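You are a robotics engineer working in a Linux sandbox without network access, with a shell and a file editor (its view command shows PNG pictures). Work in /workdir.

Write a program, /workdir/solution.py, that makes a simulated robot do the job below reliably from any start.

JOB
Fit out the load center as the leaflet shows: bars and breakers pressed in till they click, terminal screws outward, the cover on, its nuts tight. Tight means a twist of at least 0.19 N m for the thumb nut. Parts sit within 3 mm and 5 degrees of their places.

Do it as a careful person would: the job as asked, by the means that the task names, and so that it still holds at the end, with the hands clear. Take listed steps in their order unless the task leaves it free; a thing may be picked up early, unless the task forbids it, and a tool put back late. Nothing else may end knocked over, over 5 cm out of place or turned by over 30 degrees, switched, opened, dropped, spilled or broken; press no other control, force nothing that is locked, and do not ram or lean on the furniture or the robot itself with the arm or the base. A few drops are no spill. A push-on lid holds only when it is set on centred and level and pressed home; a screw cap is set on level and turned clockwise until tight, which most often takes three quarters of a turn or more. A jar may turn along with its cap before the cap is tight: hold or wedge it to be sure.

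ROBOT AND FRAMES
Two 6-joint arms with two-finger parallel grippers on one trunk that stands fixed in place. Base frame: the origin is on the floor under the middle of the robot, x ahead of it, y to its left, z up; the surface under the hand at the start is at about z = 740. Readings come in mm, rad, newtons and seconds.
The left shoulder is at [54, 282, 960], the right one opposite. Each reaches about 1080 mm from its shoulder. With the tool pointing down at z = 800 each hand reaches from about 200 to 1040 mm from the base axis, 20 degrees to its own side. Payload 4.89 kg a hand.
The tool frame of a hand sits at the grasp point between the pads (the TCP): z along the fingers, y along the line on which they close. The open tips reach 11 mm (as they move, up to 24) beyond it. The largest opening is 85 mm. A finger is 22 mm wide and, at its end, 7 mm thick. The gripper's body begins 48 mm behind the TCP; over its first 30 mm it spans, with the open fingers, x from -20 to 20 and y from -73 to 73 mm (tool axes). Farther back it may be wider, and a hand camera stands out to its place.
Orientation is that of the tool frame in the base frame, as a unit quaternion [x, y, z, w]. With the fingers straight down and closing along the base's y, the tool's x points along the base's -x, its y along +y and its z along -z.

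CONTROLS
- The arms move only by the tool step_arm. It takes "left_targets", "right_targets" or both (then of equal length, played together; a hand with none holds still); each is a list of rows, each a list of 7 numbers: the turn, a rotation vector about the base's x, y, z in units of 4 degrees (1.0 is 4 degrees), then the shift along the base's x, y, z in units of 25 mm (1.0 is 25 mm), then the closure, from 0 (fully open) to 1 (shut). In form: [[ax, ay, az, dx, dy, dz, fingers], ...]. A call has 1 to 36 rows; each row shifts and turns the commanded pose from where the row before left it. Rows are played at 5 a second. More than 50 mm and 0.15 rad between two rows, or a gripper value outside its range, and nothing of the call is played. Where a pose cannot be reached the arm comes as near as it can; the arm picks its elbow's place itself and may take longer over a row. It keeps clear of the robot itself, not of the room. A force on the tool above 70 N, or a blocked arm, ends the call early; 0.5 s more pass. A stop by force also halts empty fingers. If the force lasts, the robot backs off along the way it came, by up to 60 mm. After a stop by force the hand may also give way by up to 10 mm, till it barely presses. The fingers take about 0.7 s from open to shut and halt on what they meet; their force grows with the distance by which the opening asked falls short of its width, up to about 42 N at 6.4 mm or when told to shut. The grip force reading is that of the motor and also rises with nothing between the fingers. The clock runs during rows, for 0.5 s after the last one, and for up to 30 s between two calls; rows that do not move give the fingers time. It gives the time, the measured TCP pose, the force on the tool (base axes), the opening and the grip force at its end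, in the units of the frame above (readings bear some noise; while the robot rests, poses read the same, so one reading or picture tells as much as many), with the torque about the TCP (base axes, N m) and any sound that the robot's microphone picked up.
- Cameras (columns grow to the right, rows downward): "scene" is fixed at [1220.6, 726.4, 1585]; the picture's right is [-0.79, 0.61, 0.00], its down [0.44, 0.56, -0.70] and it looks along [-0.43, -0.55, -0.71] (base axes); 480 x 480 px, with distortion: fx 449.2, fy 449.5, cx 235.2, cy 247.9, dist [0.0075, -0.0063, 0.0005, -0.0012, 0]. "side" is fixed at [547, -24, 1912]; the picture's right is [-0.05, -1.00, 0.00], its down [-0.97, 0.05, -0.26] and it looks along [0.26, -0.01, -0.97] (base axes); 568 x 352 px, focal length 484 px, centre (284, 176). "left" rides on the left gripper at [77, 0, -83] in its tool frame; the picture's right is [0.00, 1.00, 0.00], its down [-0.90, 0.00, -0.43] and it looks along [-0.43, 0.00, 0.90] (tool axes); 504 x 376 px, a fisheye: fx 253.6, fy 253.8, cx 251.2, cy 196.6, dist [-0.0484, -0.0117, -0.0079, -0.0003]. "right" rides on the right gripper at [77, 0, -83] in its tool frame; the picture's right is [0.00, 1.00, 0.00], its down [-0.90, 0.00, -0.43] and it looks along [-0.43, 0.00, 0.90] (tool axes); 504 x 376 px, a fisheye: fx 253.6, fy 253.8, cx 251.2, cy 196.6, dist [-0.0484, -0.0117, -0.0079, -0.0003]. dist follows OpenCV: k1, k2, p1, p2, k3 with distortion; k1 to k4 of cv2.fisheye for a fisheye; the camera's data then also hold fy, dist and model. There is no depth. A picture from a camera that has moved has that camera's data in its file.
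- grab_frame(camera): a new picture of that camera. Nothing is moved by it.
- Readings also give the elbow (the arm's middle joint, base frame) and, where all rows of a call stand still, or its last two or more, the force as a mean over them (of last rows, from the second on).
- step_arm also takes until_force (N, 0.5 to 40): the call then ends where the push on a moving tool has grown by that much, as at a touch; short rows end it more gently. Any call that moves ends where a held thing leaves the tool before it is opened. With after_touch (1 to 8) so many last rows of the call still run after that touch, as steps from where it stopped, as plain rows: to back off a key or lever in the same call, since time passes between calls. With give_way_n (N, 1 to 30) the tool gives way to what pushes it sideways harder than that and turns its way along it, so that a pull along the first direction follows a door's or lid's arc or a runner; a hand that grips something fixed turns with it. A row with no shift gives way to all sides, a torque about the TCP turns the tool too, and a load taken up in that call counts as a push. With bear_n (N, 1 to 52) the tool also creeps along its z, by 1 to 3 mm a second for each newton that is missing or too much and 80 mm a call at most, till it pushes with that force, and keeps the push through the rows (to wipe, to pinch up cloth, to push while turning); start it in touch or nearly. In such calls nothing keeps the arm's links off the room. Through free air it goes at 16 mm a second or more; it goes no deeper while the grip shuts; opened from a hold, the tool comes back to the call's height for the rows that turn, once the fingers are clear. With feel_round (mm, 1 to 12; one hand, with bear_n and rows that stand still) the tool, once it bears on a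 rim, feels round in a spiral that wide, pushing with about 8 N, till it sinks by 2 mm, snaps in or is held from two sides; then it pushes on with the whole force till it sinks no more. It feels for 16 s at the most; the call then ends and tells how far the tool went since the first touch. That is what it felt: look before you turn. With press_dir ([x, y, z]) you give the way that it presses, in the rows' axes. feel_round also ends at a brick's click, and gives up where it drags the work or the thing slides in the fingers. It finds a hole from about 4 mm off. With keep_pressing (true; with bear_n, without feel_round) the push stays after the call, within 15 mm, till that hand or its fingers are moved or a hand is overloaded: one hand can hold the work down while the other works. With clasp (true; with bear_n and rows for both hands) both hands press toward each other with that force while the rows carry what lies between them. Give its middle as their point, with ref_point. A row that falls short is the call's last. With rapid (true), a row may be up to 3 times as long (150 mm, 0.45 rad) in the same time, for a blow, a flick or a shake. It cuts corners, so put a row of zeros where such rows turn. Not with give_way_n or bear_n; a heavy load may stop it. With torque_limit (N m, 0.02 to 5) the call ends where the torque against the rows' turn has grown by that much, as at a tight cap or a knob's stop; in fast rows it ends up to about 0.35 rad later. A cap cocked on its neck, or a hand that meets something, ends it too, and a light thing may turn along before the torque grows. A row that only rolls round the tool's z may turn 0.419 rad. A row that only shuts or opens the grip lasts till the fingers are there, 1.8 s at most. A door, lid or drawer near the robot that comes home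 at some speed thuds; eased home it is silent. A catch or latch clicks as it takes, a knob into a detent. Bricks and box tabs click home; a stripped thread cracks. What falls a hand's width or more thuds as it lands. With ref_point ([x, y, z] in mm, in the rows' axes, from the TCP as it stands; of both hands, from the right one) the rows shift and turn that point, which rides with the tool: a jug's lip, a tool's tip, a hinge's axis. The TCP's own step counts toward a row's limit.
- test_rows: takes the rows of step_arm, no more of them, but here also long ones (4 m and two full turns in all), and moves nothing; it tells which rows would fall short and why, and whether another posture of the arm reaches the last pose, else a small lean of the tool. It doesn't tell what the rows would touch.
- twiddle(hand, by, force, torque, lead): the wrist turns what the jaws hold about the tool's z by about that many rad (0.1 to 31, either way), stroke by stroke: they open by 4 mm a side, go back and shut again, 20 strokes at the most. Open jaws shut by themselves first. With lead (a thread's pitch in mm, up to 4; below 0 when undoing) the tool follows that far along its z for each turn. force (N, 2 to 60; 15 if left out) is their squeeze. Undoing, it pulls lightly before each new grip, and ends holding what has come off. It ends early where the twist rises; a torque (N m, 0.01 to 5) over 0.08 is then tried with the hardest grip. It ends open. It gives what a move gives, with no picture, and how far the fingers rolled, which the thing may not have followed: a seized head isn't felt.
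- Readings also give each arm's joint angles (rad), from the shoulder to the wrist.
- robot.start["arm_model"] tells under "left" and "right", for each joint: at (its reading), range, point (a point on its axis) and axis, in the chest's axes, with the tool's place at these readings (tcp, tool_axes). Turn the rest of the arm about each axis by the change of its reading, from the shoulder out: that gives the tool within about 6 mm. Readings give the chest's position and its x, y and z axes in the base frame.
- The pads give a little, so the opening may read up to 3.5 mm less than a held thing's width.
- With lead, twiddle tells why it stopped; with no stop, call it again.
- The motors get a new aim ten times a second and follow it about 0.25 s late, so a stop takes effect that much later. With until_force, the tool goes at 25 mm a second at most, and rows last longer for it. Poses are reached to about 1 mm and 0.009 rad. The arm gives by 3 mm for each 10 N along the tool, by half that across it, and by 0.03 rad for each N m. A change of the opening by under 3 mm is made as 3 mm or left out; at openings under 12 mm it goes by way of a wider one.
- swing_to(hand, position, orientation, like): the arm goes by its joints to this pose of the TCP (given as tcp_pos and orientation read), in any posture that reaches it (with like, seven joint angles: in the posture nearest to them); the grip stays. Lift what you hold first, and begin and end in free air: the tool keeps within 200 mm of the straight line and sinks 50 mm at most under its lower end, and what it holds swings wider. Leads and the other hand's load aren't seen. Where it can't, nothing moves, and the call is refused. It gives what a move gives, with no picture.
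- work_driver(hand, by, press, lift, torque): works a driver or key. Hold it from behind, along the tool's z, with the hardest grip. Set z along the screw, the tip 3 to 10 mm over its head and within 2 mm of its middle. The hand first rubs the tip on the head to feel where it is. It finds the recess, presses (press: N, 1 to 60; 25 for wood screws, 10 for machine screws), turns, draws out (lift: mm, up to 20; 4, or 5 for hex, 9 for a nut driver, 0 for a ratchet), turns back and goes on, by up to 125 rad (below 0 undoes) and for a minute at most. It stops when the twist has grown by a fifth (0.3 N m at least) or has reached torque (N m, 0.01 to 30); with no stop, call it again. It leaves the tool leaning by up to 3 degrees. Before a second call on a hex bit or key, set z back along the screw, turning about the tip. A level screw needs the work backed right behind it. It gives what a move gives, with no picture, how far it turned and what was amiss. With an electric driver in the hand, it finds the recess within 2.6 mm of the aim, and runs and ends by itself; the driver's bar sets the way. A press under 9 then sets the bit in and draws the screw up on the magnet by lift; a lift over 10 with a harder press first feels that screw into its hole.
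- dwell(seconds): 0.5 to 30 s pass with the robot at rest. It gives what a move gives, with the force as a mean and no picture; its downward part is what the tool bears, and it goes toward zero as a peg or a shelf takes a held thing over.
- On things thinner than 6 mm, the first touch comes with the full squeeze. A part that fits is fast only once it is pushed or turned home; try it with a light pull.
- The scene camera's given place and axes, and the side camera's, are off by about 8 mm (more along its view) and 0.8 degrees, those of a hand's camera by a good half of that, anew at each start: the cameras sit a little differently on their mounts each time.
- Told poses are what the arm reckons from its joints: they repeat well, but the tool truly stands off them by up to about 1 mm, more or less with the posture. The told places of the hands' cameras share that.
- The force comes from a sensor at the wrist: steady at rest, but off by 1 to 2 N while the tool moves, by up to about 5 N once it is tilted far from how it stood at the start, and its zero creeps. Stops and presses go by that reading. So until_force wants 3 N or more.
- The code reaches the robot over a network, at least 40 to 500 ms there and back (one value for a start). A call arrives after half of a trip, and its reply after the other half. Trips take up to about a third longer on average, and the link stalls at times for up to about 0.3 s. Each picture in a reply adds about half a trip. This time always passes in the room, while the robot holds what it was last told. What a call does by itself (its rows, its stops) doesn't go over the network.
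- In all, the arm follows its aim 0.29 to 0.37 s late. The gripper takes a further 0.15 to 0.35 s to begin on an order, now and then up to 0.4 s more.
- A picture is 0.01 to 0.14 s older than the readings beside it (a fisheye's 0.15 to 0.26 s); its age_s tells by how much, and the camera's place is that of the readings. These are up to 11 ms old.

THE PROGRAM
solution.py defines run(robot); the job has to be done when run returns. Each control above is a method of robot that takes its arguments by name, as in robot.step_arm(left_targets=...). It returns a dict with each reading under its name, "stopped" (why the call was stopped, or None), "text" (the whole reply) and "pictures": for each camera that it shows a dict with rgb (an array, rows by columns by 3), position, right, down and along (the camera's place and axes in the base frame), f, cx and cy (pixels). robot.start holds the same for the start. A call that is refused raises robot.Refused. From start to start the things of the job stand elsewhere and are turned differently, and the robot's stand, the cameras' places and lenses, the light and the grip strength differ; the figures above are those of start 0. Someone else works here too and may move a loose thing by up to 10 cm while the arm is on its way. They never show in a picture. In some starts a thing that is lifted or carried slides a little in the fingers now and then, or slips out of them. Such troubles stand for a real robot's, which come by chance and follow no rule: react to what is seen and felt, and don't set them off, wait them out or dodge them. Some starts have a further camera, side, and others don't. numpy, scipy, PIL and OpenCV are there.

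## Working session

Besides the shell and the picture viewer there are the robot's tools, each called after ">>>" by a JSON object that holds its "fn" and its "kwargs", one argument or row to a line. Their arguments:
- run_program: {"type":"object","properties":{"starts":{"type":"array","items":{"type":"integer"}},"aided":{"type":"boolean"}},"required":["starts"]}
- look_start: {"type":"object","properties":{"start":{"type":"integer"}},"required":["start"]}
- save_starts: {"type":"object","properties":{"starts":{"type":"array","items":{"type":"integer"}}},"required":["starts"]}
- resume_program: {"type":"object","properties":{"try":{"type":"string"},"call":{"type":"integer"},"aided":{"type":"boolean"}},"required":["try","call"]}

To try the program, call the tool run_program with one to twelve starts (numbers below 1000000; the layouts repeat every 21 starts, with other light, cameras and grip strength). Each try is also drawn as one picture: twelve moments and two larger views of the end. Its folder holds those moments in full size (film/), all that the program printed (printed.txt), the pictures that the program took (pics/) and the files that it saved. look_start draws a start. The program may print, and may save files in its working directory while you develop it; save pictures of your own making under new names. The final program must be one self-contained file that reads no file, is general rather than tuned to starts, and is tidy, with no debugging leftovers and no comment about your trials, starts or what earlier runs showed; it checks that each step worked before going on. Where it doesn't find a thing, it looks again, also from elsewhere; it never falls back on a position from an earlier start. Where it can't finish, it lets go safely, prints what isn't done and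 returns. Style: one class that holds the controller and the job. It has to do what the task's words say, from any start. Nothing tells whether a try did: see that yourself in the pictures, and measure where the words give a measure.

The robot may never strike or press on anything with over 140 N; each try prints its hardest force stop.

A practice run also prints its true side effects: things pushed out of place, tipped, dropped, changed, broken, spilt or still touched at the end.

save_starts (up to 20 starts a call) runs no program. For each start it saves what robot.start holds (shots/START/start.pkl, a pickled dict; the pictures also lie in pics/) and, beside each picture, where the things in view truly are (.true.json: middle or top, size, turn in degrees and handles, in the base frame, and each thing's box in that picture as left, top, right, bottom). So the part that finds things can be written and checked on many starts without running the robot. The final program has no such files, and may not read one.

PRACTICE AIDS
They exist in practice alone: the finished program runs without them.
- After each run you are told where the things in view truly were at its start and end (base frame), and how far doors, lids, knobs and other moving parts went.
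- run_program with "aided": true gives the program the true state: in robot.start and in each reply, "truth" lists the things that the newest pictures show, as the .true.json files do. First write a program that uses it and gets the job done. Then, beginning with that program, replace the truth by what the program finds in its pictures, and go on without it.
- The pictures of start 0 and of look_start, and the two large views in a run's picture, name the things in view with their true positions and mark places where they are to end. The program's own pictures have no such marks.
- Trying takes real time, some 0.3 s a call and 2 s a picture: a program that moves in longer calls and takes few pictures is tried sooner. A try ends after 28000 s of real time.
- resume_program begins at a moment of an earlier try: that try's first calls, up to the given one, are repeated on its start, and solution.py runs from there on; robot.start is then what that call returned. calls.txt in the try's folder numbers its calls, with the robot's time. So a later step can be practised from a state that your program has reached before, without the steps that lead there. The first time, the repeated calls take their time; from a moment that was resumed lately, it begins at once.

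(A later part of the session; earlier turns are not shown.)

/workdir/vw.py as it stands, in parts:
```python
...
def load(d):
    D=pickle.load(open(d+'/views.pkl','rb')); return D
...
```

View /workdir/runs/014_start1/film.png

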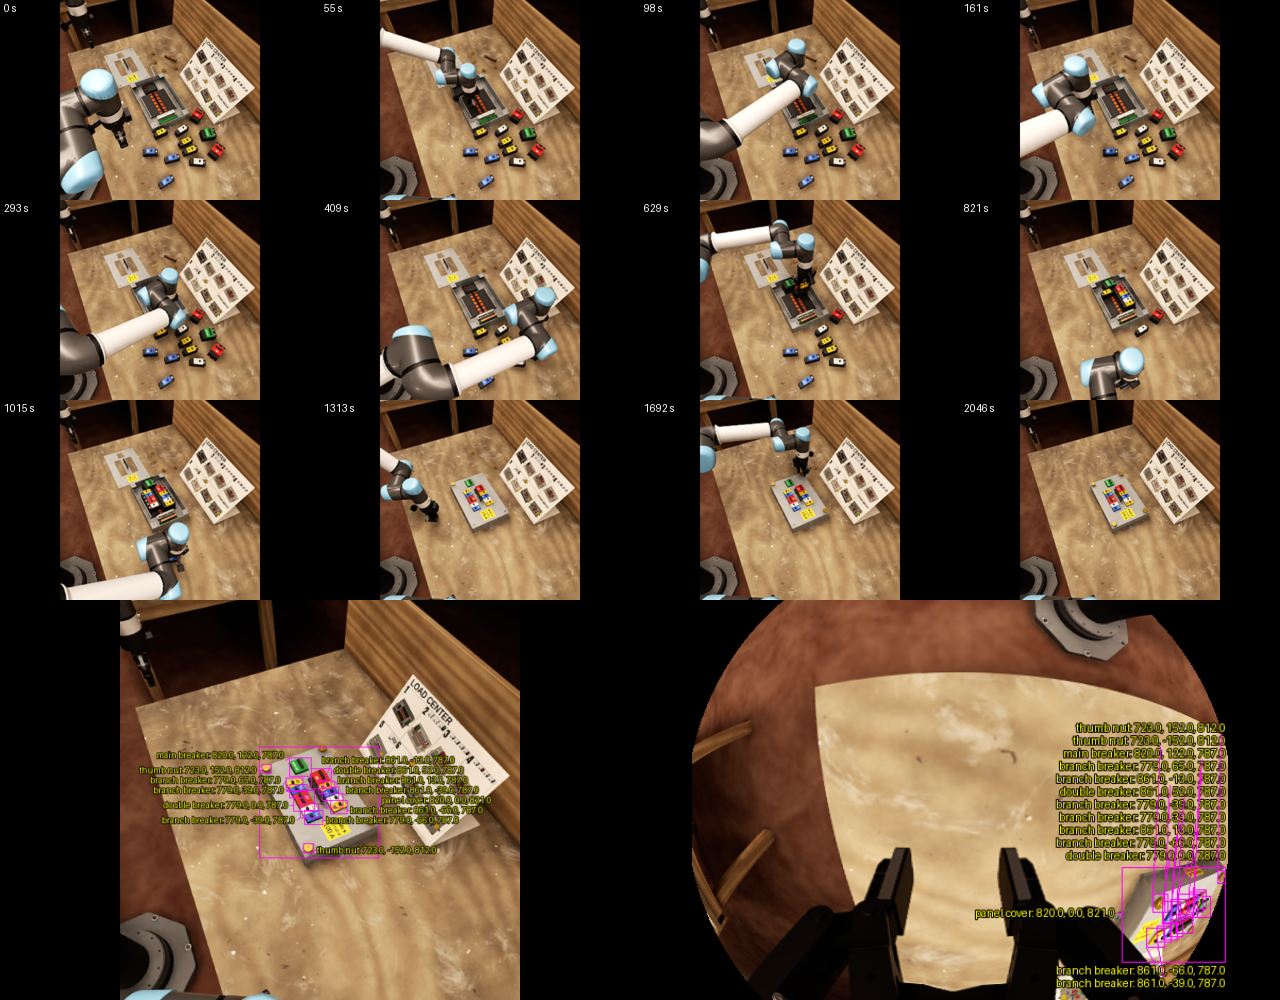

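```bash
cd /workdir && grep -v '^ *\. ' runs/014_start1/log.txt | cut -c1-200 | head -150
```

```text
calibrate t0 call 0 left
 feel_height t48 call 25 left [766.5   0.  753.4]
 => feel_height 752.8724542649871
=> calibrate True
   cam [2.05, -1.6, -3.93, -0.32, -0.12, 0.06] box [819.57, -0.24, 739.47, 0.0, 0.0, -0.04]
calibrate t57 call 29 right
 feel_height t109 call 54 right [768.5  -0.6 753.4]
 => feel_height 754.5724542649871
=> calibrate True
   cam [2.09, -1.88, 0.01, -0.1, 0.04, 0.09] box [820.67, -0.08, 741.17, 0.0, 0.0, 0.17]
fit t118 call 58 <neutral bar [   0.  -106.    41.5    0. ] q=0.00>
 choose t118 call 58 <neutral bar [   0.  -106.    41.5    0. ] q=0.00>
 survey t118 call 58 0
     <white breaker [ 853.4 -234.4  773.9    7. ] q=0.97>
     <cover [753.1 386.1 757.2   0. ] q=0.98>
     <main breaker [ 970.5 -316.5  773.9  -15.8] q=0.98>
     <white breaker [ 836.9 -419.4  773.9  -31.4] q=0.97>
     <red breaker [ 956.9 -413.   773.9   21.8] q=0.97>
     <blue breaker [ 645.7 -271.2  773.9  -23.7] q=0.98>
     <neutral bar [900.  245.3 750.   83.1] q=0.94>
     <ground bar [1075.8  314.4  750.   121.1] q=0.99>
     <red breaker [ 981.6 -193.4  773.9   27.5] q=0.93>
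     <thumb nut [976.7 230.5 746.5   8.2] q=0.95>
     <blue breaker [ 731.4 -347.8  773.9  -11.9] q=0.94>
     <blue breaker [ 657.1 -430.1  773.9    5.2] q=0.98>
     <thumb nut [981.4 422.5 746.5 -10.4] q=0.94>
     <yellow breaker [ 835.1 -351.9  773.9   -5.5] q=0.92>
     <yellow breaker [ 837.2 -301.5  773.9    1.2] q=0.95>
     <yellow breaker [ 740.7 -198.5  773.9    0.2] q=0.89>
     <thumb nut [956.5 332.9 746.5   8.9] q=0.86>
     <thumb nut [1063.8  216.5  746.5   -0. ] q=0.82>
 choose t184 call 98 <neutral bar [   0.  -106.    41.5    0. ] q=0.00>
 => choose <left <neutral bar [900.  245.3 750.   83.1] q=0.94> direct=False cost=104 open=28 [900.  245.3 772.6  83.1   0.    0. ]>
 pick t184 call 98 <left <neutral bar [900.  245.3 750.   83.1] q=0.94> direct=False cost=104 open=28 [900.  245.3 772.6  83.1   0.    0. ]> <neutral bar [   0.  -106.    41.5    0. ] q=0.00>
  check t184 call 98 <left <neutral bar [900.  245.3 750.   83.1] q=0.94> direct=False cost=104 open=28 [900.  245.3 772.6  83.1   0.    0. ]>
  => check <neutral bar [899.9 246.  750.   83. ] q=0.97>
 => pick True
 set_down t241 call 109
  free_spot t241 call 109
  => free_spot [549.6  -0.1 772.6 -30.    0.   -0. ]
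  let_go t254 call 112
 => set_down True
 choose t258 call 115 <neutral bar [   0.  -106.    41.5    0. ] q=0.00>
 => choose <right <neutral bar [549.6  -0.1 750.  -30. ] q=1.00> direct=True cost=0 open=28 [549.6  -0.1 772.6 -30.    0.   -0. ]>
 pick t258 call 115 <right <neutral bar [549.6  -0.1 750.  -30. ] q=1.00> direct=True cost=0 open=28 [549.6  -0.1 772.6 -30.    0.   -0. ]> <neutral bar [   0.  -106.    41.5    0. ] q=0.00>
  check t258 call 115 <right <neutral bar [549.6  -0.1 750.  -30. ] q=1.00> direct=True cost=0 open=28 [549.6  -0.1 772.6 -30.    0.   -0. ]>
  => check <neutral bar [550.   -1.1 751.7 150.1] q=0.97>
 => pick True
 lower t282 call 124 <neutral bar [   0.  -106.    41.5    0. ] q=0.00> 3.5 2.4 16
  measure_hold t285 call 125
  => measure_hold [-0.3  0.9  1. ]
     seen neutral bar [-0.3  0.3  0.9  0.   1.   0.2] 0.64 [('true-assumed', array([-0.2,  0.3,  2.9]), 'yaw', 0.0, 'tilt', 0)]
  push t295 call 131 16 808.7731070798687
 => lower True
 push t297 call 133 55
 let_go t301 call 136
=> fit True
fit t305 call 139 <ground bar [   0.  -142.3   41.5    0. ] q=0.00>
 choose t305 call 139 <ground bar [   0.  -142.3   41.5    0. ] q=0.00>
 => choose <left <ground bar [1075.8  314.4  750.   121.1] q=0.99> direct=False cost=134 open=28 [1066.9  319.5  771.4  -62.3   25.1  -14.4]>
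 pick t305 call 139 <left <ground bar [1075.8  314.4  750.   121.1] q=0.99> direct=False cost=134 open=28 [1066.9  319.5  771.4  -62.3   25.1  -14.4]> <ground bar [   0.  -142.3   41.5    0. ] q=0.00>
  check t305 call 139 <left <ground bar [1075.8  314.4  750.   121.1] q=0.99> direct=False cost=134 open=28 [1066.9  319.5  771.4  -62.3   25.1  -14.4]>
  => check <ground bar [1075.9  313.4  750.   121.3] q=0.98>
 => pick True
 set_down t332 call 150
  free_spot t332 call 150
  => free_spot [541.9   4.5 770.9 -30.   21.7 -12.5]
  let_go t345 call 153
 => set_down True
 choose t350 call 156 <ground bar [   0.  -142.3   41.5    0. ] q=0.00>
 => choose <right <ground bar [549.6  -0.1 750.  150. ] q=1.00> direct=True cost=0 open=28 [549.6  -0.1 772.6 -30.    0.   -0. ]>
 pick t350 call 156 <right <ground bar [549.6  -0.1 750.  150. ] q=1.00> direct=True cost=0 open=28 [549.6  -0.1 772.6 -30.    0.   -0. ]> <ground bar [   0.  -142.3   41.5    0. ] q=0.00>
  check t350 call 156 <right <ground bar [549.6  -0.1 750.  150. ] q=1.00> direct=True cost=0 open=28 [549.6  -0.1 772.6 -30.    0.   -0. ]>
  => check <ground bar [550.5  -1.  751.7 151. ] q=0.98>
 => pick True
 lower t372 call 165 <ground bar [   0.  -142.3   41.5    0. ] q=0.00> 3.5 2.4 16
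  measure_hold t376 call 166
  => measure_hold [0.2 0.4 0.7]
     seen ground bar [ 0.2  0.   0.4 -0.   0.7 -0. ] 0.78 [('true-assumed', array([0.9, 0.1, 2.2]), 'yaw', 0.3, 'tilt', 0)]
  push t386 call 172 16 808.7731070798687
 => lower True
 push t387 call 173 55
 let_go t394 call 179
=> fit True
fit t398 call 182 <main breaker [  0.  122.1  46.8   0. ] q=0.00>
 choose t398 call 182 <main breaker [  0.  122.1  46.8   0. ] q=0.00>
 => choose <right <main breaker [ 970.5 -316.5  773.9  -15.8] q=0.98> direct=False cost=102 open=65 [ 968.4 -315.9  796.   -15.8    4.8   -1.4]>
 pick t398 call 182 <right <main breaker [ 970.5 -316.5  773.9  -15.8] q=0.98> direct=False cost=102 open=65 [ 968.4 -315.9  796.   -15.8    4.8   -1.4]> <main breaker [  0.  122.1  46.8   0. ] q=0.00
  check t398 call 182 <right <main breaker [ 970.5 -316.5  773.9  -15.8] q=0.98> direct=False cost=102 open=65 [ 968.4 -315.9  796.   -15.8    4.8   -1.4]>
  => check <main breaker [ 970.7 -316.2  773.9  -15.8] q=0.96>
 => pick True
 set_down t417 call 190
  free_spot t417 call 190
  => free_spot [548.8  -2.  796.   30.    4.3   2.5]
  let_go t429 call 193
 => set_down True
 choose t433 call 196 <main breaker [  0.  122.1  46.8   0. ] q=0.00>
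 => choose <left <main breaker [550.7  -0.9 773.9  30. ] q=1.00> direct=True cost=1 open=56 [550.7  -0.9 809.1 -60.    0.   -0. ]>
 pick t433 call 196 <left <main breaker [550.7  -0.9 773.9  30. ] q=1.00> direct=True cost=1 open=56 [550.7  -0.9 809.1 -60.    0.   -0. ]> <main breaker [  0.  122.1  46.8   0. ] q=0.00>
  check t433 call 196 <left <main breaker [550.7  -0.9 773.9  30. ] q=1.00> direct=True cost=1 open=56 [550.7  -0.9 809.1 -60.    0.   -0. ]>
  => check <main breaker [550.8  -0.3 772.2  29.7] q=0.98>
 => pick True
 lower t458 call 207 <main breaker [  0.  122.1  46.8   0. ] q=0.00> 3.5 2.4 16
  measure_hold t461 call 208
  => measure_hold [0.2 0.4 0.2]
     seen main breaker [ 0.2  0.2  0.4  0.1  0.2 -0. ] 0.90 [('true-assumed', array([ 0.1,  0.6, -1.1]), 'yaw', -0.5, 'tilt', 0)]
  push t469 call 212 16 824.9146132017302
 => lower True
 push t470 call 213 55
 let_go t478 call 220
=> fit True
fit t483 call 223 <red breaker [41.  52.4 46.8  0. ] q=0.00>
 choose t483 call 223 <red breaker [41.  52.4 46.8  0. ] q=0.00>
 => choose <right <red breaker [ 957.1 -412.9  773.9   21.7] q=0.98> direct=False cost=102 open=65 [ 957.1 -412.9  796.1   21.7    0.     0. ]>
 pick t483 call 223 <right <red breaker [ 957.1 -412.9  773.9   21.7] q=0.98> direct=False cost=102 open=65 [ 957.1 -412.9  796.1   21.7    0.     0. ]> <red breaker [41.  52.4 46.8  0. ] q=0.00>
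  check t483 call 223 <right <red breaker [ 957.1 -412.9  773.9   21.7] q=0.98> direct=False cost=102 open=65 [ 957.1 -412.9  796.1   21.7    0.     0. ]>
  => check <red breaker [ 956.3 -412.7  773.9   21.9] q=0.97>
 => pick True
 set_down t505 call 232
  free_spot t505 call 232
  => free_spot [550.7  -0.9 796.1  30.    0.    0. ]
  let_go t517 call 235
 => set_down True
 choose t522 call 238 <red breaker [41.  52.4 46.8  0. ] q=0.00>
 => choose <left <red breaker [550.7  -0.9 773.9  30. ] q=1.00> direct=True cost=1 open=56 [550.7  -0.9 809.1 -60.    0.   -0. ]>
 pick t522 call 238 <left <red breaker [550.7  -0.9 773.9  30. ] q=1.00> direct=True cost=1 open=56 [550.7  -0.9 809.1 -60.    0.   -0. ]> <red breaker [41.  52.4 46.8  0. ] q=0.00>
  check t522 call 238 <left <red breaker [550.7  -0.9 773.9  30. ] q=1.00> direct=True cost=1 open=56 [550.7  -0.9 809.1 -60.    0.   -0. ]>
  => check <red breaker [550.4  -1.8 772.2  29.4] q=0.98>
 => pick True
 lower t546 call 249 <red breaker [41.  52.4 46.8  0. ] q=0.00> 3.5 2.4 16
  measure_hold t549 call 250
  => measure_hold [-0.1  0.6  0.7]
     seen red breaker [-0.1  0.1  0.6  0.1  0.7 -0.2] 0.90 [('true-assumed', array([ 0.2,  0.5, -1. ]), 'yaw', 0.2, 'tilt', 0)]
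  push t558 call 254 16 824.9146132017302
 => lower True
 let_go t561 call 257
=> fit True
fit t566 call 260 <yellow breaker [41.  13.1 46.8  0. ] q=0.00>
 choose t566 call 260 <yellow breaker [41.  13.1 46.8  0. ] q=0.00>
 => choose <right <yellow breaker [ 740.7 -198.5  773.9    0.2] q=0.89> direct=False cost=104 open=56 [ 740.7 -198.5  809.1   90.2   -0.     0. ]>
 pick t566 call 260 <right <yellow breaker [ 740.7 -198.5  773.9    0.2] q=0.89> direct=False cost=104 open=56 [ 740.7 -198.5  809.1   90.2   -0.     0. ]> <yellow breaker [41.  13.1 46.8  0. ] q=0.00
  check t566 call 260 <right <yellow breaker [ 740.7 -198.5  773.9    0.2] q=0.89> direct=False cost=104 open=56 [ 740.7 -198.5  809.1   90.2   -0.     0. ]>
  => check <yellow breaker [ 740.8 -198.9  773.9    0.1] q=0.93>
 => pick True
 set_down t589 call 269
  free_spot t589 call 269
  => free_spot [550.7  -0.9 809.1  30.    0.    0. ]
  let_go t599 call 272
 => set_down True
 choose t603 call 275 <yellow breaker [41.  13.1 46.8  0. ] q=0.00>
```

```bash
cd /workdir && n=$(grep -n 'fit t.*<cover' runs/014_start1/log.txt | head -1 | cut -d: -f1); tail -n +$n runs/014_start1/log.txt | cut -c1-330 | grep -v 'choose\|check t\|pick t' | head -130
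```

```text
fit t1046 call 495 <cover [ 0.   0.  78.8  0. ] q=0.00>
   . 496 step r n16 u [ 499.5 -520.6  969.4   -0.3    0.2    0.3] F [ 0.2  0.6 -1.5] op 56.0 
   . 497 step l n16 u [752.4 385.1 856.5  90.3   0.3  -0.3] F [ 0.2 -0.7 -0.8] op 31.1 
   . 498 step l n1 u [752.2 385.1 855.6  90.2   0.5  -0.3] F [ 0.3 -0.6 -0.6] op 31.1 
   . 499 look 60
  => check <cover [753.2 386.2 757.2   0.1] q=0.99>
  . 500 step l n3 u [752.2 385.1 855.6  90.6   0.6  -0.4] F [ 0.1 -0.5 -0.5] op 31.1 
  . 501 step l n1 u [752.2 385.1 855.6  90.6   0.6  -0.4] F [ 0.4 -0.4 -0.4] op 31.1 
  . 502 step l n1 u [752.2 385.1 855.6  90.6   0.6  -0.4] F [ 0.2 -0.7 -0.5] op 31.1 
  . 503 step l n1 u [752.7 386.3 856.9  90.1  -0.1  -0.1] F [ 0.3 -0.6 -1.2] op 31.1 
  . 504 step l n16 u6 [753.2 386.1 778.6  90.1  -0.1  -0.1] F [ 0.6 -0.6 -0.3] op 31.1 
  . 505 step l n1 u [753.1 386.1 778.6  90.1  -0.1  -0.1] F [ 1.2 -0.6 -0.3] op 11.5 
  . 506 step l n8 u [753.5 386.4 871.7  90.1  -0.2  -0. ] F [ 0.3 -0.3 -6.3] op 11.5 
 => pick True
 lower t1071 call 506 <cover [ 0.   0.  78.8  0. ] q=0.00> 2.5 2.0 8
  . 507 step l n16 u [818.9  -0.4 871.4  90.1  -0.2  -0. ] F [ 0.3  0.2 -6.1] op 11.5 
  measure_hold t1075 call 507
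   . 508 look 61
  => measure_hold [-0.1  1.5 -0.1]
     seen cover [-0.1  0.1  1.5 -0.1 -0.1  0.1] 0.90 [('true-assumed', array([-0.4, -1.2, -0.9]), 'yaw', -0.1, 'tilt', 0)]
  . 509 step l n1 u [819.   -0.3 871.7  90.1  -0.2  -0. ] F [ 0.4  0.4 -5.8] op 11.5 
  . 510 step l n4 u5 [819.5   0.  857.7  90.1  -0.2  -0. ] F [ 0.7 -0.2 -5.6] op 11.5 
  . 511 step l n13 u4 [819.6  -0.  840.7  90.1  -0.2  -0. ] F [ 0.4 -0.2 -4.9] op 11.5 TOUCH
  push t1082 call 511 8 841.0733183543332
 => lower True
 let_go t1082 call 511
  . 512 step l n1 u [819.7  -0.  840.9  90.1  -0.2  -0. ] F [ 0.2 -0.2 -5.3] op 11.5 
  . 513 step l n1 u [819.2   0.1 840.8  90.1  -0.2  -0. ] F [ 0.6 -0.3 -0.3] op 31.1 
  . 514 step l n2 u [818.9   0.2 856.1  90.1  -0.2  -0. ] F [ 0.3 -0.3 -1.4] op 31.1 
=> fit True
fit t1086 call 514 <thumb nut [-97.  152.   70.8   0. ] q=0.00>
   . 515 step l n15 u [956.2 334.3 871.9   7.9   0.2   0.4] F [ 0.  -0.7 -0.8] op 42.3 
   . 516 step l n1 u [956.3 334.  871.9   7.9   0.2   0.4] F [ 0.2 -0.4 -0.9] op 42.3 
   . 517 look 62
  => check <thumb nut [956.4 333.7 746.5   5.4] q=0.95>
  . 518 step l n3 u [956.3 333.9 871.9   5.3   0.3   0.4] F [ 0.4 -0.6 -0.8] op 42.3 
  . 519 step l n1 u [956.3 333.9 871.9   5.3   0.3   0.4] F [ 0.5 -0.5 -0.8] op 42.3 
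  . 520 step l n22 u6 [956.2 333.4 764.3   5.3   0.3   0.4] F [ 0.2 -0.3 -0.2] op 42.3 
  . 521 step l n1 u [956.2 333.4 764.4   5.3   0.3   0.4] F [ 0.1 -0.3 -0.3] op 25.5 
  . 522 step l n10 u [956.  334.1 875.6   5.3   0.3   0.4] F [ 0.4 -0.4 -1.5] op 25.5 
 => pick True
 screw_on t1106 call 522 <thumb nut [-97.  152.   70.8   0. ] q=0.00>
  lower t1106 call 522 <thumb nut [-97.  152.   70.8   0. ] q=0.00> 11 2.0 6
   . 523 step l n12 u [722.3 151.4 875.8 -15.1   0.1  -0. ] F [ 0.6 -0.5 -1.2] op 25.5 
   measure_hold t1110 call 523
    . 524 look 63
   => measure_hold [-1.2  1.8  2. ]
      seen thumb nut [-1.2  0.   1.8 -0.   2.  -0. ] 0.29 [('true-assumed', array([-0.5,  0.8, -1.2]), 'yaw', -37.9, 'tilt', 0)]
   . 525 step l n1 u [722.4 151.7 875.1 -15.1   0.1  -0. ] F [ 0.1 -0.2 -1.3] op 25.5 
   . 526 step l n6 u5 [722.5 151.5 855.5 -15.1   0.1  -0. ] F [ 0.6 -0.2 -1.1] op 25.5 
   . 527 step l n17 u4 [722.3 151.9 835.5 -15.1   0.1   0.1] F [ 0.5 -0.4 -0.1] op 25.5 TOUCH
   push t1117 call 527 6 840.2080663573852
  => lower True
  . 528 twid l n0 u [ 723.2  152.2  833.1 -164.8    0.2   -1.1] F [ 0.  -0.2 -1.5] op 38.5  fingers rolled: 18.326 strokes: 7
  . 529 twid l n0 u [ 722.3  152.1  830.2 -165.2    0.1   -0.6] F [ 0.3 -0.6 -0.6] op 38.1  fingers rolled: 15.708 strokes: 6
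  . 530 twid l n0 u [722.7 152.1 828.5 -21.    0.4  -0.5] F [ 0.1 -0.4 -0.9] op 38.1 the twist at the wrist rose to the torque asked for fingers rolled: 3.56 strokes: 4
 => screw_on True
 let_go t1281 call 530
  . 531 step l n1 u [722.7 152.1 828.5 -21.    0.4  -0.5] F [ 0.2 -0.2 -0.7] op 38.1 
  . 532 step l n1 u [722.7 152.1 828.5 -21.    0.4  -0.5] F [ 0.  -0.4 -0.7] op 42.0 
  . 533 step l n3 u [722.5 152.  872.1 -21.    0.4  -0.5] F [ 0.3 -0.1 -1. ] op 42.0 
=> fit True
fit t1285 call 533 <thumb nut [  97.  -152.    70.8    0. ] q=0.00>
   . 534 step l n8 u [972.4 231.2 873.2  -1.8   9.7  -0.7] F [-0.9  0.3 -2.1] op 42.0 
   . 535 step l n1 u [972.4 230.8 873.5  -1.8   9.9  -0.7] F [-0.5 -0.4 -1.6] op 42.0 
   . 536 look 64
  => check <thumb nut [975.8 230.6 746.5   4.3] q=0.83>
  . 537 step l n3 u [971.8 229.9 873.7   4.1   9.9   0.4] F [-0.5  0.2 -2.1] op 42.0 
  . 538 step l n1 u [971.8 229.9 873.7   4.1   9.9   0.4] F [-0.6 -0.1 -2.1] op 42.0 
  . 539 step l n22 u6 [972.7 229.8 766.2   4.1   9.9   0.4] F [ 0.  -0.2 -1.1] op 42.0 
  . 540 step l n1 u [972.8 229.7 766.3   4.1   9.9   0.4] F [ 0.  -0.3 -1.3] op 25.2 
  . 541 step l n10 u [972.3 229.8 876.8   4.1   9.9   0.4] F [-0.1  0.  -1.9] op 25.2 
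 => pick True
 set_down t1303 call 541
  free_spot t1303 call 541
  => free_spot [546.7   1.6 765.3 -30.    8.7  -5. ]
  . 542 step l n19 u [547.    0.6 877.  -29.8   8.7  -5.2] F [ 0.6  0.2 -1.6] op 25.2 
  . 543 step l n20 u6 [547.7   0.4 778.8 -29.8   8.7  -5.2] F [-0.8 -0.1 -1.2] op 25.2 
  . 544 step l n15 u3 [547.1   0.7 766.2 -29.8   8.7  -5.1] F [-0.5 -0.2 -0.5] op 25.2 TOUCH
  let_go t1316 call 544
   . 545 step l n1 u [547.1   0.7 766.2 -29.8   8.7  -5.2] F [-0.4 -0.4 -1. ] op 25.2 
   . 546 step l n1 u [547.1   0.6 766.2 -29.8   8.7  -5.2] F [-0.1 -0.1 -1. ] op 42.3 
   . 547 step l n8 u [547.2   0.7 874.3 -29.8   8.7  -5.2] F [-0.3 -0.2 -1.6] op 42.3 
 => set_down True
   . 548 step l n14 u [499.6 519.  970.5  -0.2   0.1  -0.3] F [ 0.9 -0.7 -0.2] op 42.3 
   . 549 step r n14 u [549.3  -0.1 872.   29.4   0.1   0.1] F [ 0.6  0.1 -1. ] op 42.0 
   . 550 step r n1 u [549.6  -0.3 872.3  29.4   0.2   0.3] F [ 0.7 -0.2 -1.2] op 42.0 
   . 551 look 65
  => check <thumb nut [551.2  -1.1 748.2  11.3] q=0.95>
  . 552 step r n3 u [550.6  -0.9 872.1  30.9   0.2   0.3] F [ 0.7  0.3 -1.6] op 42.0 
  . 553 step r n1 u [550.6  -0.9 872.1  30.9   0.2   0.3] F [ 0.5  0.4 -1.8] op 42.0 
  . 554 step r n22 u6 [551.   -1.5 766.9  30.9   0.2   0.3] F [-0.2  0.3 -0.9] op 42.0 
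  . 555 step r n1 u [551.   -1.5 767.   30.9   0.2   0.3] F [-0.4 -0.1 -1. ] op 25.2 
  . 556 step r n10 u [550.4  -1.7 876.1  30.9   0.2   0.3] F [ 0.2  0.4 -2. ] op 25.2 
 => pick True
 screw_on t1345 call 556 <thumb nut [  97.  -152.    70.8    0. ] q=0.00>
  lower t1345 call 556 <thumb nut [  97.  -152.    70.8    0. ] q=0.00> 11 2.0 6
   . 557 step r n16 u [ 917.5 -153.6  875.1    4.9   -0.1    0.3] F [-0.4  0.9 -1.4] op 25.2 
   measure_hold t1349 call 557
    . 558 look 66
   => measure_hold [-2.4  3.6  1.7]
      seen thumb nut [-2.4  0.   3.6 -0.   1.7 -0. ] 0.75 []
   . 559 step r n1 u [ 917.5 -153.3  875.6    4.9   -0.     0.3] F [-0.4  0.8 -1.7] op 25.2 
   . 560 step r n1 u [ 917.5 -153.3  875.6    4.9   -0.     0.3] F [-0.4  0.8 -1.7] op 25.2 
   . 561 step r n1 u [ 918.5 -151.2  876.8    4.9   -0.     0.3] F [ 0.   0.2 -1.9] op 25.2 
   . 562 step r n5 u5 [ 918.2 -151.5  858.1    4.9    0.5    0. ] F [-0.3  0.8 -1.7] op 25.2 
   . 563 step r n17 u4 [ 917.9 -151.6  847.4    4.9    0.5    0. ] F [ 0.3  0.8 -0.6] op 25.2 TOUCH
   push t1358 call 563 6 841.9086159578078
    . 564 step r n1 u [ 917.9 -151.5  847.4    4.9    0.5    0. ] F [-0.6  0.6  4.3] op 25.2 
   . 565 step r n1 u [ 918.1 -151.5  852.     4.9    0.5    0. ] F [-0.3  0.8 -2.8] op 25.2 
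   . 566 step r n1 u [ 919.4 -150.7  852.4    4.9    0.5    0. ] F [-0.5  0.8 -2.3] op 25.2 
   . 567 step r n14 u4 [ 919.3 -150.9  847.5    4.9    0.5    0. ] F [ 0.5  0.6 -0.7] op 25.2 TOUCH
   push t1363 call 567 6 841.9086159578078
    . 568 step r n1 u [ 919.2 -150.9  847.5    4.9    0.5    0. ] F [-0.3  0.8  4. ] op 25.2 
   . 569 step r n1 u [ 919.1 -150.8  852.4    4.9    0.5    0. ] F [-0.5  0.5 -2. ] op 25.2 
   . 570 step r n1 u [ 917.3 -151.6  851.8    4.9    0.5    0. ] F [-0.3  0.5 -1.5] op 25.2 
   . 571 step r n14 u4 [ 917.5 -151.5  846.9    4.9    0.5    0. ] F [-0.4  0.8 -1. ] op 25.2 TOUCH
   push t1368 call 571 6 841.9086159578078
    . 572 step r n1 u [ 917.1 -151.6  843.3    4.9    0.5    0. ] F [-1.   0.2 -0.9] op 25.2 
    . 573 step r n1 u [ 917.3 -151.9  840.     4.9    0.3    0.1] F [-0.7 -0.4 -1.6] op 25.2 
  => lower True
  . 574 twid r n0 u [ 917.3 -152.2  838.3 -145.1   -0.7   -0.6] F [-0.1  1.2 -1.2] op 38.1  fingers rolled: 18.326 strokes: 7
  . 575 twid r n0 u [ 918.6 -153.   836.5 -145.6   -1.2    0.2] F [-0.1  1.2 -0.9] op 38.5  fingers rolled: 15.708 strokes: 6
  . 576 twid r n0 u [ 916.9 -152.5  837.    24.5   -1.8   -0.2] F [-0.8  0.8 -1.3] op 38.5 the twist at the wrist rose to the torque asked for fingers rolled: 6.318 strokes: 5
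 => screw_on True
 let_go t1546 call 576
  . 577 step r n1 u [ 916.9 -152.5  837.    24.5   -1.8   -0.2] F [-0.6  0.2 -1.1] op 38.5 
  . 578 step r n1 u [ 916.9 -152.5  837.    24.5   -1.8   -0.2] F [-0.7  0.9 -1.2] op 42.3 
  . 579 step r n3 u [ 917.1 -152.3  872.3   24.5   -1.8   -0.2] F [-0.1  0.6 -1.5] op 42.3 
=> fit True
```

```bash
cd /workdir && grep 'seen' runs/014_start1/log.txt | cut -c1-200; grep -n 'twid' runs/014_start1/log.txt | cut -c1-600; grep -c . runs/014_start1/calls.txt; grep 'heard' runs/014_start1/log.txt | cut -c1-200
```

```text
     seen neutral bar [-0.3  0.3  0.9  0.   1.   0.2] 0.64 [('true-assumed', array([-0.2,  0.3,  2.9]), 'yaw', 0.0, 'tilt', 0)]
     seen ground bar [ 0.2  0.   0.4 -0.   0.7 -0. ] 0.78 [('true-assumed', array([0.9, 0.1, 2.2]), 'yaw', 0.3, 'tilt', 0)]
     seen main breaker [ 0.2  0.2  0.4  0.1  0.2 -0. ] 0.90 [('true-assumed', array([ 0.1,  0.6, -1.1]), 'yaw', -0.5, 'tilt', 0)]
     seen red breaker [-0.1  0.1  0.6  0.1  0.7 -0.2] 0.90 [('true-assumed', array([ 0.2,  0.5, -1. ]), 'yaw', 0.2, 'tilt', 0)]
     seen yellow breaker [-0.5 -0.   1.   0.   1.1 -0.1] 0.69 [('true-assumed', array([ 0.9, -0.7, -1.6]), 'yaw', 0.2, 'tilt', 0)]
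     seen blue breaker [-0.5 -0.   1.3  0.   0.1 -0. ] 0.76 [('true-assumed', array([1.2, 0.6, 1.8]), 'yaw', -0.1, 'tilt', 0)]
     seen white breaker [-0.3 -0.   1.4  0.1  1.1 -0.1] 0.75 [('true-assumed', array([ 1.5, -0.3,  0.9]), 'yaw', -0.2, 'tilt', 0)]
     seen yellow breaker [-0.2  0.1  1.   0.   0.4 -0.1] 0.80 [('true-assumed', array([ 1. , -0.4,  0.2]), 'yaw', -0.4, 'tilt', 0)]
     seen yellow breaker [-0.1  0.   1.3  0.   1.  -0.1] 0.74 [('true-assumed', array([ 1. , -0.1,  0.8]), 'yaw', -0.2, 'tilt', 0)]
     seen blue breaker [-1.1  0.2  1.2 -0.1  0.7 -0. ] 0.67 [('true-assumed', array([0.5, 0.6, 1.7]), 'yaw', -0.2, 'tilt', 0)]
     seen red breaker [ 0.1  0.2  0.5 -0.1  0.1  0.2] 0.64 [('true-assumed', array([ 0.3,  0.1, -1. ]), 'yaw', -0.5, 'tilt', 1)]
     seen white breaker [-0.3  0.2  0.9 -0.2  0.4  0.2] 0.56 [('true-assumed', array([0.7, 0.4, 1.6]), 'yaw', -0.2, 'tilt', 1)]
     seen blue breaker [-1.2 -0.1  0.4 -0.2  0.1  0.2] 0.74 [('true-assumed', array([-0.6, -0.1,  1.1]), 'yaw', -0.6, 'tilt', 0)]
     seen cover [-0.1  0.1  1.5 -0.1 -0.1  0.1] 0.90 [('true-assumed', array([-0.4, -1.2, -0.9]), 'yaw', -0.1, 'tilt', 0)]
      seen thumb nut [-1.2  0.   1.8 -0.   2.  -0. ] 0.29 [('true-assumed', array([-0.5,  0.8, -1.2]), 'yaw', -37.9, 'tilt', 0)]
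      seen thumb nut [-2.4  0.   3.6 -0.   1.7 -0. ] 0.75 []
      seen thumb nut [-4.6  0.   4.7 -0.   0.4 -0. ] 0.62 []
      seen thumb nut [-4.7 -0.1  6.9  0.   1.  -0. ] 0.25 [('true-assumed', array([-0. , -0.2, -1.1]), 'yaw', -65.8, 'tilt', 0)]
856:  . 528 twid l n0 u [ 723.2  152.2  833.1 -164.8    0.2   -1.1] F [ 0.  -0.2 -1.5] op 38.5  fingers rolled: 18.326 strokes: 7
857:  . 529 twid l n0 u [ 722.3  152.1  830.2 -165.2    0.1   -0.6] F [ 0.3 -0.6 -0.6] op 38.1  fingers rolled: 15.708 strokes: 6
858:  . 530 twid l n0 u [722.7 152.1 828.5 -21.    0.4  -0.5] F [ 0.1 -0.4 -0.9] op 38.1 the twist at the wrist rose to the torque asked for fingers rolled: 3.56 strokes: 4
932:  . 574 twid r n0 u [ 917.3 -152.2  838.3 -145.1   -0.7   -0.6] F [-0.1  1.2 -1.2] op 38.1  fingers rolled: 18.326 strokes: 7
933:  . 575 twid r n0 u [ 918.6 -153.   836.5 -145.6   -1.2    0.2] F [-0.1  1.2 -0.9] op 38.5  fingers rolled: 15.708 strokes: 6
934:  . 576 twid r n0 u [ 916.9 -152.5  837.    24.5   -1.8   -0.2] F [-0.8  0.8 -1.3] op 38.5 the twist at the wrist rose to the torque asked for fingers rolled: 6.318 strokes: 5
998:  . 612 twid l n0 u [ 916.1  151.3  832.2 -160.    -0.4    0.9] F [ 0.5 -0.1 -0.3] op 38.5  fingers rolled: 18.326 strokes: 7
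999:  . 613 twid l n0 u [ 916.7  151.9  828.7 -160.3    0.2    0. ] F [ 0.1 -0.4 -0.4] op 38.5  fingers rolled: 15.708 strokes: 6
1000:  . 614 twid l n0 u [916.6 151.7 828.1  20.5   0.2   0.2] F [ 0.7 -0.6 -0.6] op 38.8 the twist at the wrist rose to the torque asked for fingers rolled: 4.014 strokes: 4
1066:  . 650 twid l n0 u [ 722.2 -152.1  834.   174.8   -0.5    0. ] F [ 0.2 -0.3 -0.5] op 38.8  fingers rolled: 18.5 strokes: 7
1067:  . 651 twid l n0 u [ 723.5 -152.8  831.2  174.8   -0.1    0.9] F [ 0.2 -0.2 -0.4] op 38.8  fingers rolled: 15.708 strokes: 6
1068:  . 652 twid l n0 u [ 722.8 -152.7  831.2  -46.9   -0.1    0.6] F [ 0.5 -0.7 -0.5] op 38.5 the twist at the wrist rose to the torque asked for fingers rolled: 3.56 strokes: 4
657
  . 136 step r n1 u [ 820.1 -106.1  806.2    0.5    0.3    0.3] F [-2.5 -1.  18.1] op 11.9  heard: snap
  . 179 step r n1 u [ 820.6 -142.1  804.1    0.2    0.8    0.2] F [-3.  -2.5 28.5] op 11.9  heard: snap
  . 220 step l n1 u [819.6 121.3 821.6 -89.7   0.   -0.2] F [-4.9  0.9 30.6] op 44.1  heard: snap
   . 257 step l n1 u [860.4  51.8 821.5 -90.1   0.2  -0.3] F [ 0.6 -4.1  5.4] op 44.1  heard: snap
   . 295 step l n1 u [860.6  13.4 821.4  90.2   0.1   0.4] F [0.4 2.  2. ] op 44.1  heard: snap
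   . 316 step r n1 u [861.6 -12.7 823.5  90.2  -0.1  -0.2] F [-3.4  0.1 -1. ] op 44.1  heard: snap
   . 335 step r n1 u [861.3 -38.2 823.4  90.2  -0.2  -0.1] F [-3.4  2.7  3.7] op 44.1  heard: snap
   . 355 step r n1 u [861.3 -66.5 823.6 -89.6  -0.2  -0. ] F [-4.6 -3.5 -0.2] op 44.1  heard: snap
  . 377 step r n1 u [779.3  64.5 823.7 -89.8   0.4  -0.2] F [ 0.  -2.1 27.6] op 44.1  heard: snap
  . 403 step r n1 u [779.1  39.4 823.6  90.2   0.3   0. ] F [-4.2 -2.5 27.9] op 44.1  heard: snap
  . 442 step l n1 u [778.5   0.3 821.3  90.6   0.2  -0.1] F [-0.8  3.3 23.6] op 44.1  heard: snap
  . 468 step r n1 u [779.2 -38.8 823.7  90.3   0.5   0. ] F [-2.9  1.1 16.5] op 44.1  heard: snap
  . 492 step r n1 u [779.4 -64.8 823.5 -89.8   0.2   0. ] F [-0.4  1.6 14. ] op 44.1  heard: snap
```

```bash
cd /workdir && grep -H ' cam ' runs/*/log.txt | cut -c1-200; grep -h 'left the tool' runs/*/log.txt | cut -c1-260; python3 - <<'E'
import pickle
D=pickle.load(open('runs/014_start1/views.pkl','rb'))
t=D['views'][-1]['truth']
print([x for x in t if 'nut' in x['name'] or 'cover' in x['name']])
E
ls runs/014_start1 runs/014_start1/film | head -40; head -5 runs/014_start1/calls.txt
```

```text
runs/009_start1/log.txt:   cam [1.53, -1.36, -4.18, -0.32, -0.0, -0.23] box [819.6, -0.29, 739.57, 0.0, 0.0, 0.28]
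runs/009_start1/log.txt:   cam [2.27, -1.28, -0.96, -0.08, 0.0, 0.14] box [820.59, -0.23, 742.31, 0.0, 0.0, 0.12]
runs/011_start1/log.txt:   cam [1.9, -1.46, -4.04, -0.32, -0.08, -0.03] box [819.71, -0.23, 739.47, 0.0, 0.0, 0.05]
runs/011_start1/log.txt:   cam [2.01, -1.93, -0.22, -0.13, 0.05, 0.11] box [820.7, -0.1, 741.46, 0.0, 0.0, 0.17]
runs/011_start2/log.txt:   cam [-0.05, 3.62, -7.84, 0.04, -0.06, 0.09] box [819.72, -0.96, 739.98, 0.0, 0.0, 0.0]
runs/011_start2/log.txt:   cam [-1.49, -0.33, 1.8, -0.41, 0.01, 0.5] box [819.7, -0.38, 739.96, 0.0, 0.0, 0.17]
runs/012_start2/log.txt:   cam [-0.08, 3.73, -7.93, 0.05, -0.04, 0.07] box [819.76, -0.89, 740.08, 0.0, 0.0, 0.04]
runs/012_start2/log.txt:   cam [-1.37, -0.52, 2.01, -0.44, -0.02, 0.58] box [819.67, -0.47, 739.86, 0.0, 0.0, 0.09]
runs/012_start3/log.txt:   cam [-3.16, 5.85, 7.89, -0.35, 0.35, -0.09] box [819.79, -0.31, 740.37, 0.0, 0.0, -0.03]
runs/012_start3/log.txt:   cam [-1.64, -0.37, 6.01, 0.27, 0.09, 0.58] box [819.89, 0.24, 740.64, 0.0, 0.0, 0.1]
runs/012_start4/log.txt:   cam [0.48, 3.45, 4.04, 0.33, -0.05, -0.05] box [820.35, -0.03, 740.68, 0.0, 0.0, -0.02]
runs/012_start4/log.txt:   cam [-3.81, 1.58, -4.68, -0.1, -0.12, 0.34] box [819.9, -0.0, 740.08, 0.0, 0.0, 0.07]
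runs/012_start5/log.txt:   cam [-0.51, -1.64, 7.08, -0.67, -0.12, 0.16] box [820.27, -0.51, 740.76, 0.0, 0.0, 0.02]
runs/012_start5/log.txt:   cam [4.34, -4.54, -11.31, -0.46, -0.19, -0.11] box [820.11, -0.32, 740.35, 0.0, 0.0, -0.01]
runs/014_start1/log.txt:   cam [2.05, -1.6, -3.93, -0.32, -0.12, 0.06] box [819.57, -0.24, 739.47, 0.0, 0.0, -0.04]
runs/014_start1/log.txt:   cam [2.09, -1.88, 0.01, -0.1, 0.04, 0.09] box [820.67, -0.08, 741.17, 0.0, 0.0, 0.17]
  . 295 step r n18 u [ 668.6 -298.3  900.6   67.2   -0.4    0. ] F [-0.3 -0.1 -0.5] op 6.5 stopped in row 6 (right hand): the held thing left the tool; the commanded pose is now the measured one
  . 466 step r n27 u [ 887.  -215.   899.7   62.3    0.1   -0.1] F [ 2.1 -1.2 -2.1] op 0.0 stopped in row 5 (right hand): the held thing left the tool; the commanded pose is now the measured one
  . 145 step r n19 u [582.4  -7.3 864.9  85.7   0.    0.2] F [-1.4 -0.3 -0.7] op 0.0 stopped in row 6 (right hand): the held thing left the tool; the commanded pose is now the measured one
  . 488 step r n3 u [ 838.  -452.6  822.2  -75.5   -0.1    0.1] F [-0.7 -0.1  2.6] op 8.0 stopped in row 3 (right hand): the held thing left the tool; the commanded pose is now the measured one
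  . 489 step r n17 u [ 847.5 -277.7  899.   -81.9   -0.1   -0.2] F [0.3 0.4 0.6] op 0.0 stopped in row 9 (right hand): the held thing left the tool; the commanded pose is now the measured one
[{'name': 'panel cover', 'centre': [820.0, 0.0, 821.0], 'size': [340.0, 230.0, 38.0], 'yaw': -90.0, 'tilt': 0, 'foot_top_z': [802.0, 840.0]}, {'name': 'thumb nut', 'centre': [723.0, -153.0, 858.0], 'size': [26.0, 26.0, 14.0], 'yaw': -141.0, 'tilt': 0, 'foot_top_z': [851.0, 865.0]}, {'name': 'thumb nut', 'centre': [723.0, 152.0, 812.0], 'size': [26.0, 26.0, 14.0], 'yaw': -156.0, 'tilt': 0, 'foot_top_z': [805.0, 819.0]}]
runs/014_start1:
calls.txt
film
film.png
log.txt
pics
printed.txt
solution.py
views.pkl

runs/014_start1/film:
00_0s.png
01_55s.png
02_98s.png
03_161s.png
04_293s.png
05_409s.png
06_629s.png
07_821s.png
08_1015s.png
09_1313s.png
10_1692s.png
11_2046s.png
1 2.6 s step_arm
2 6.4 s step_arm
3 7.5 s step_arm
4 7.8 s grab_frame
5 10.1 s step_arm
```

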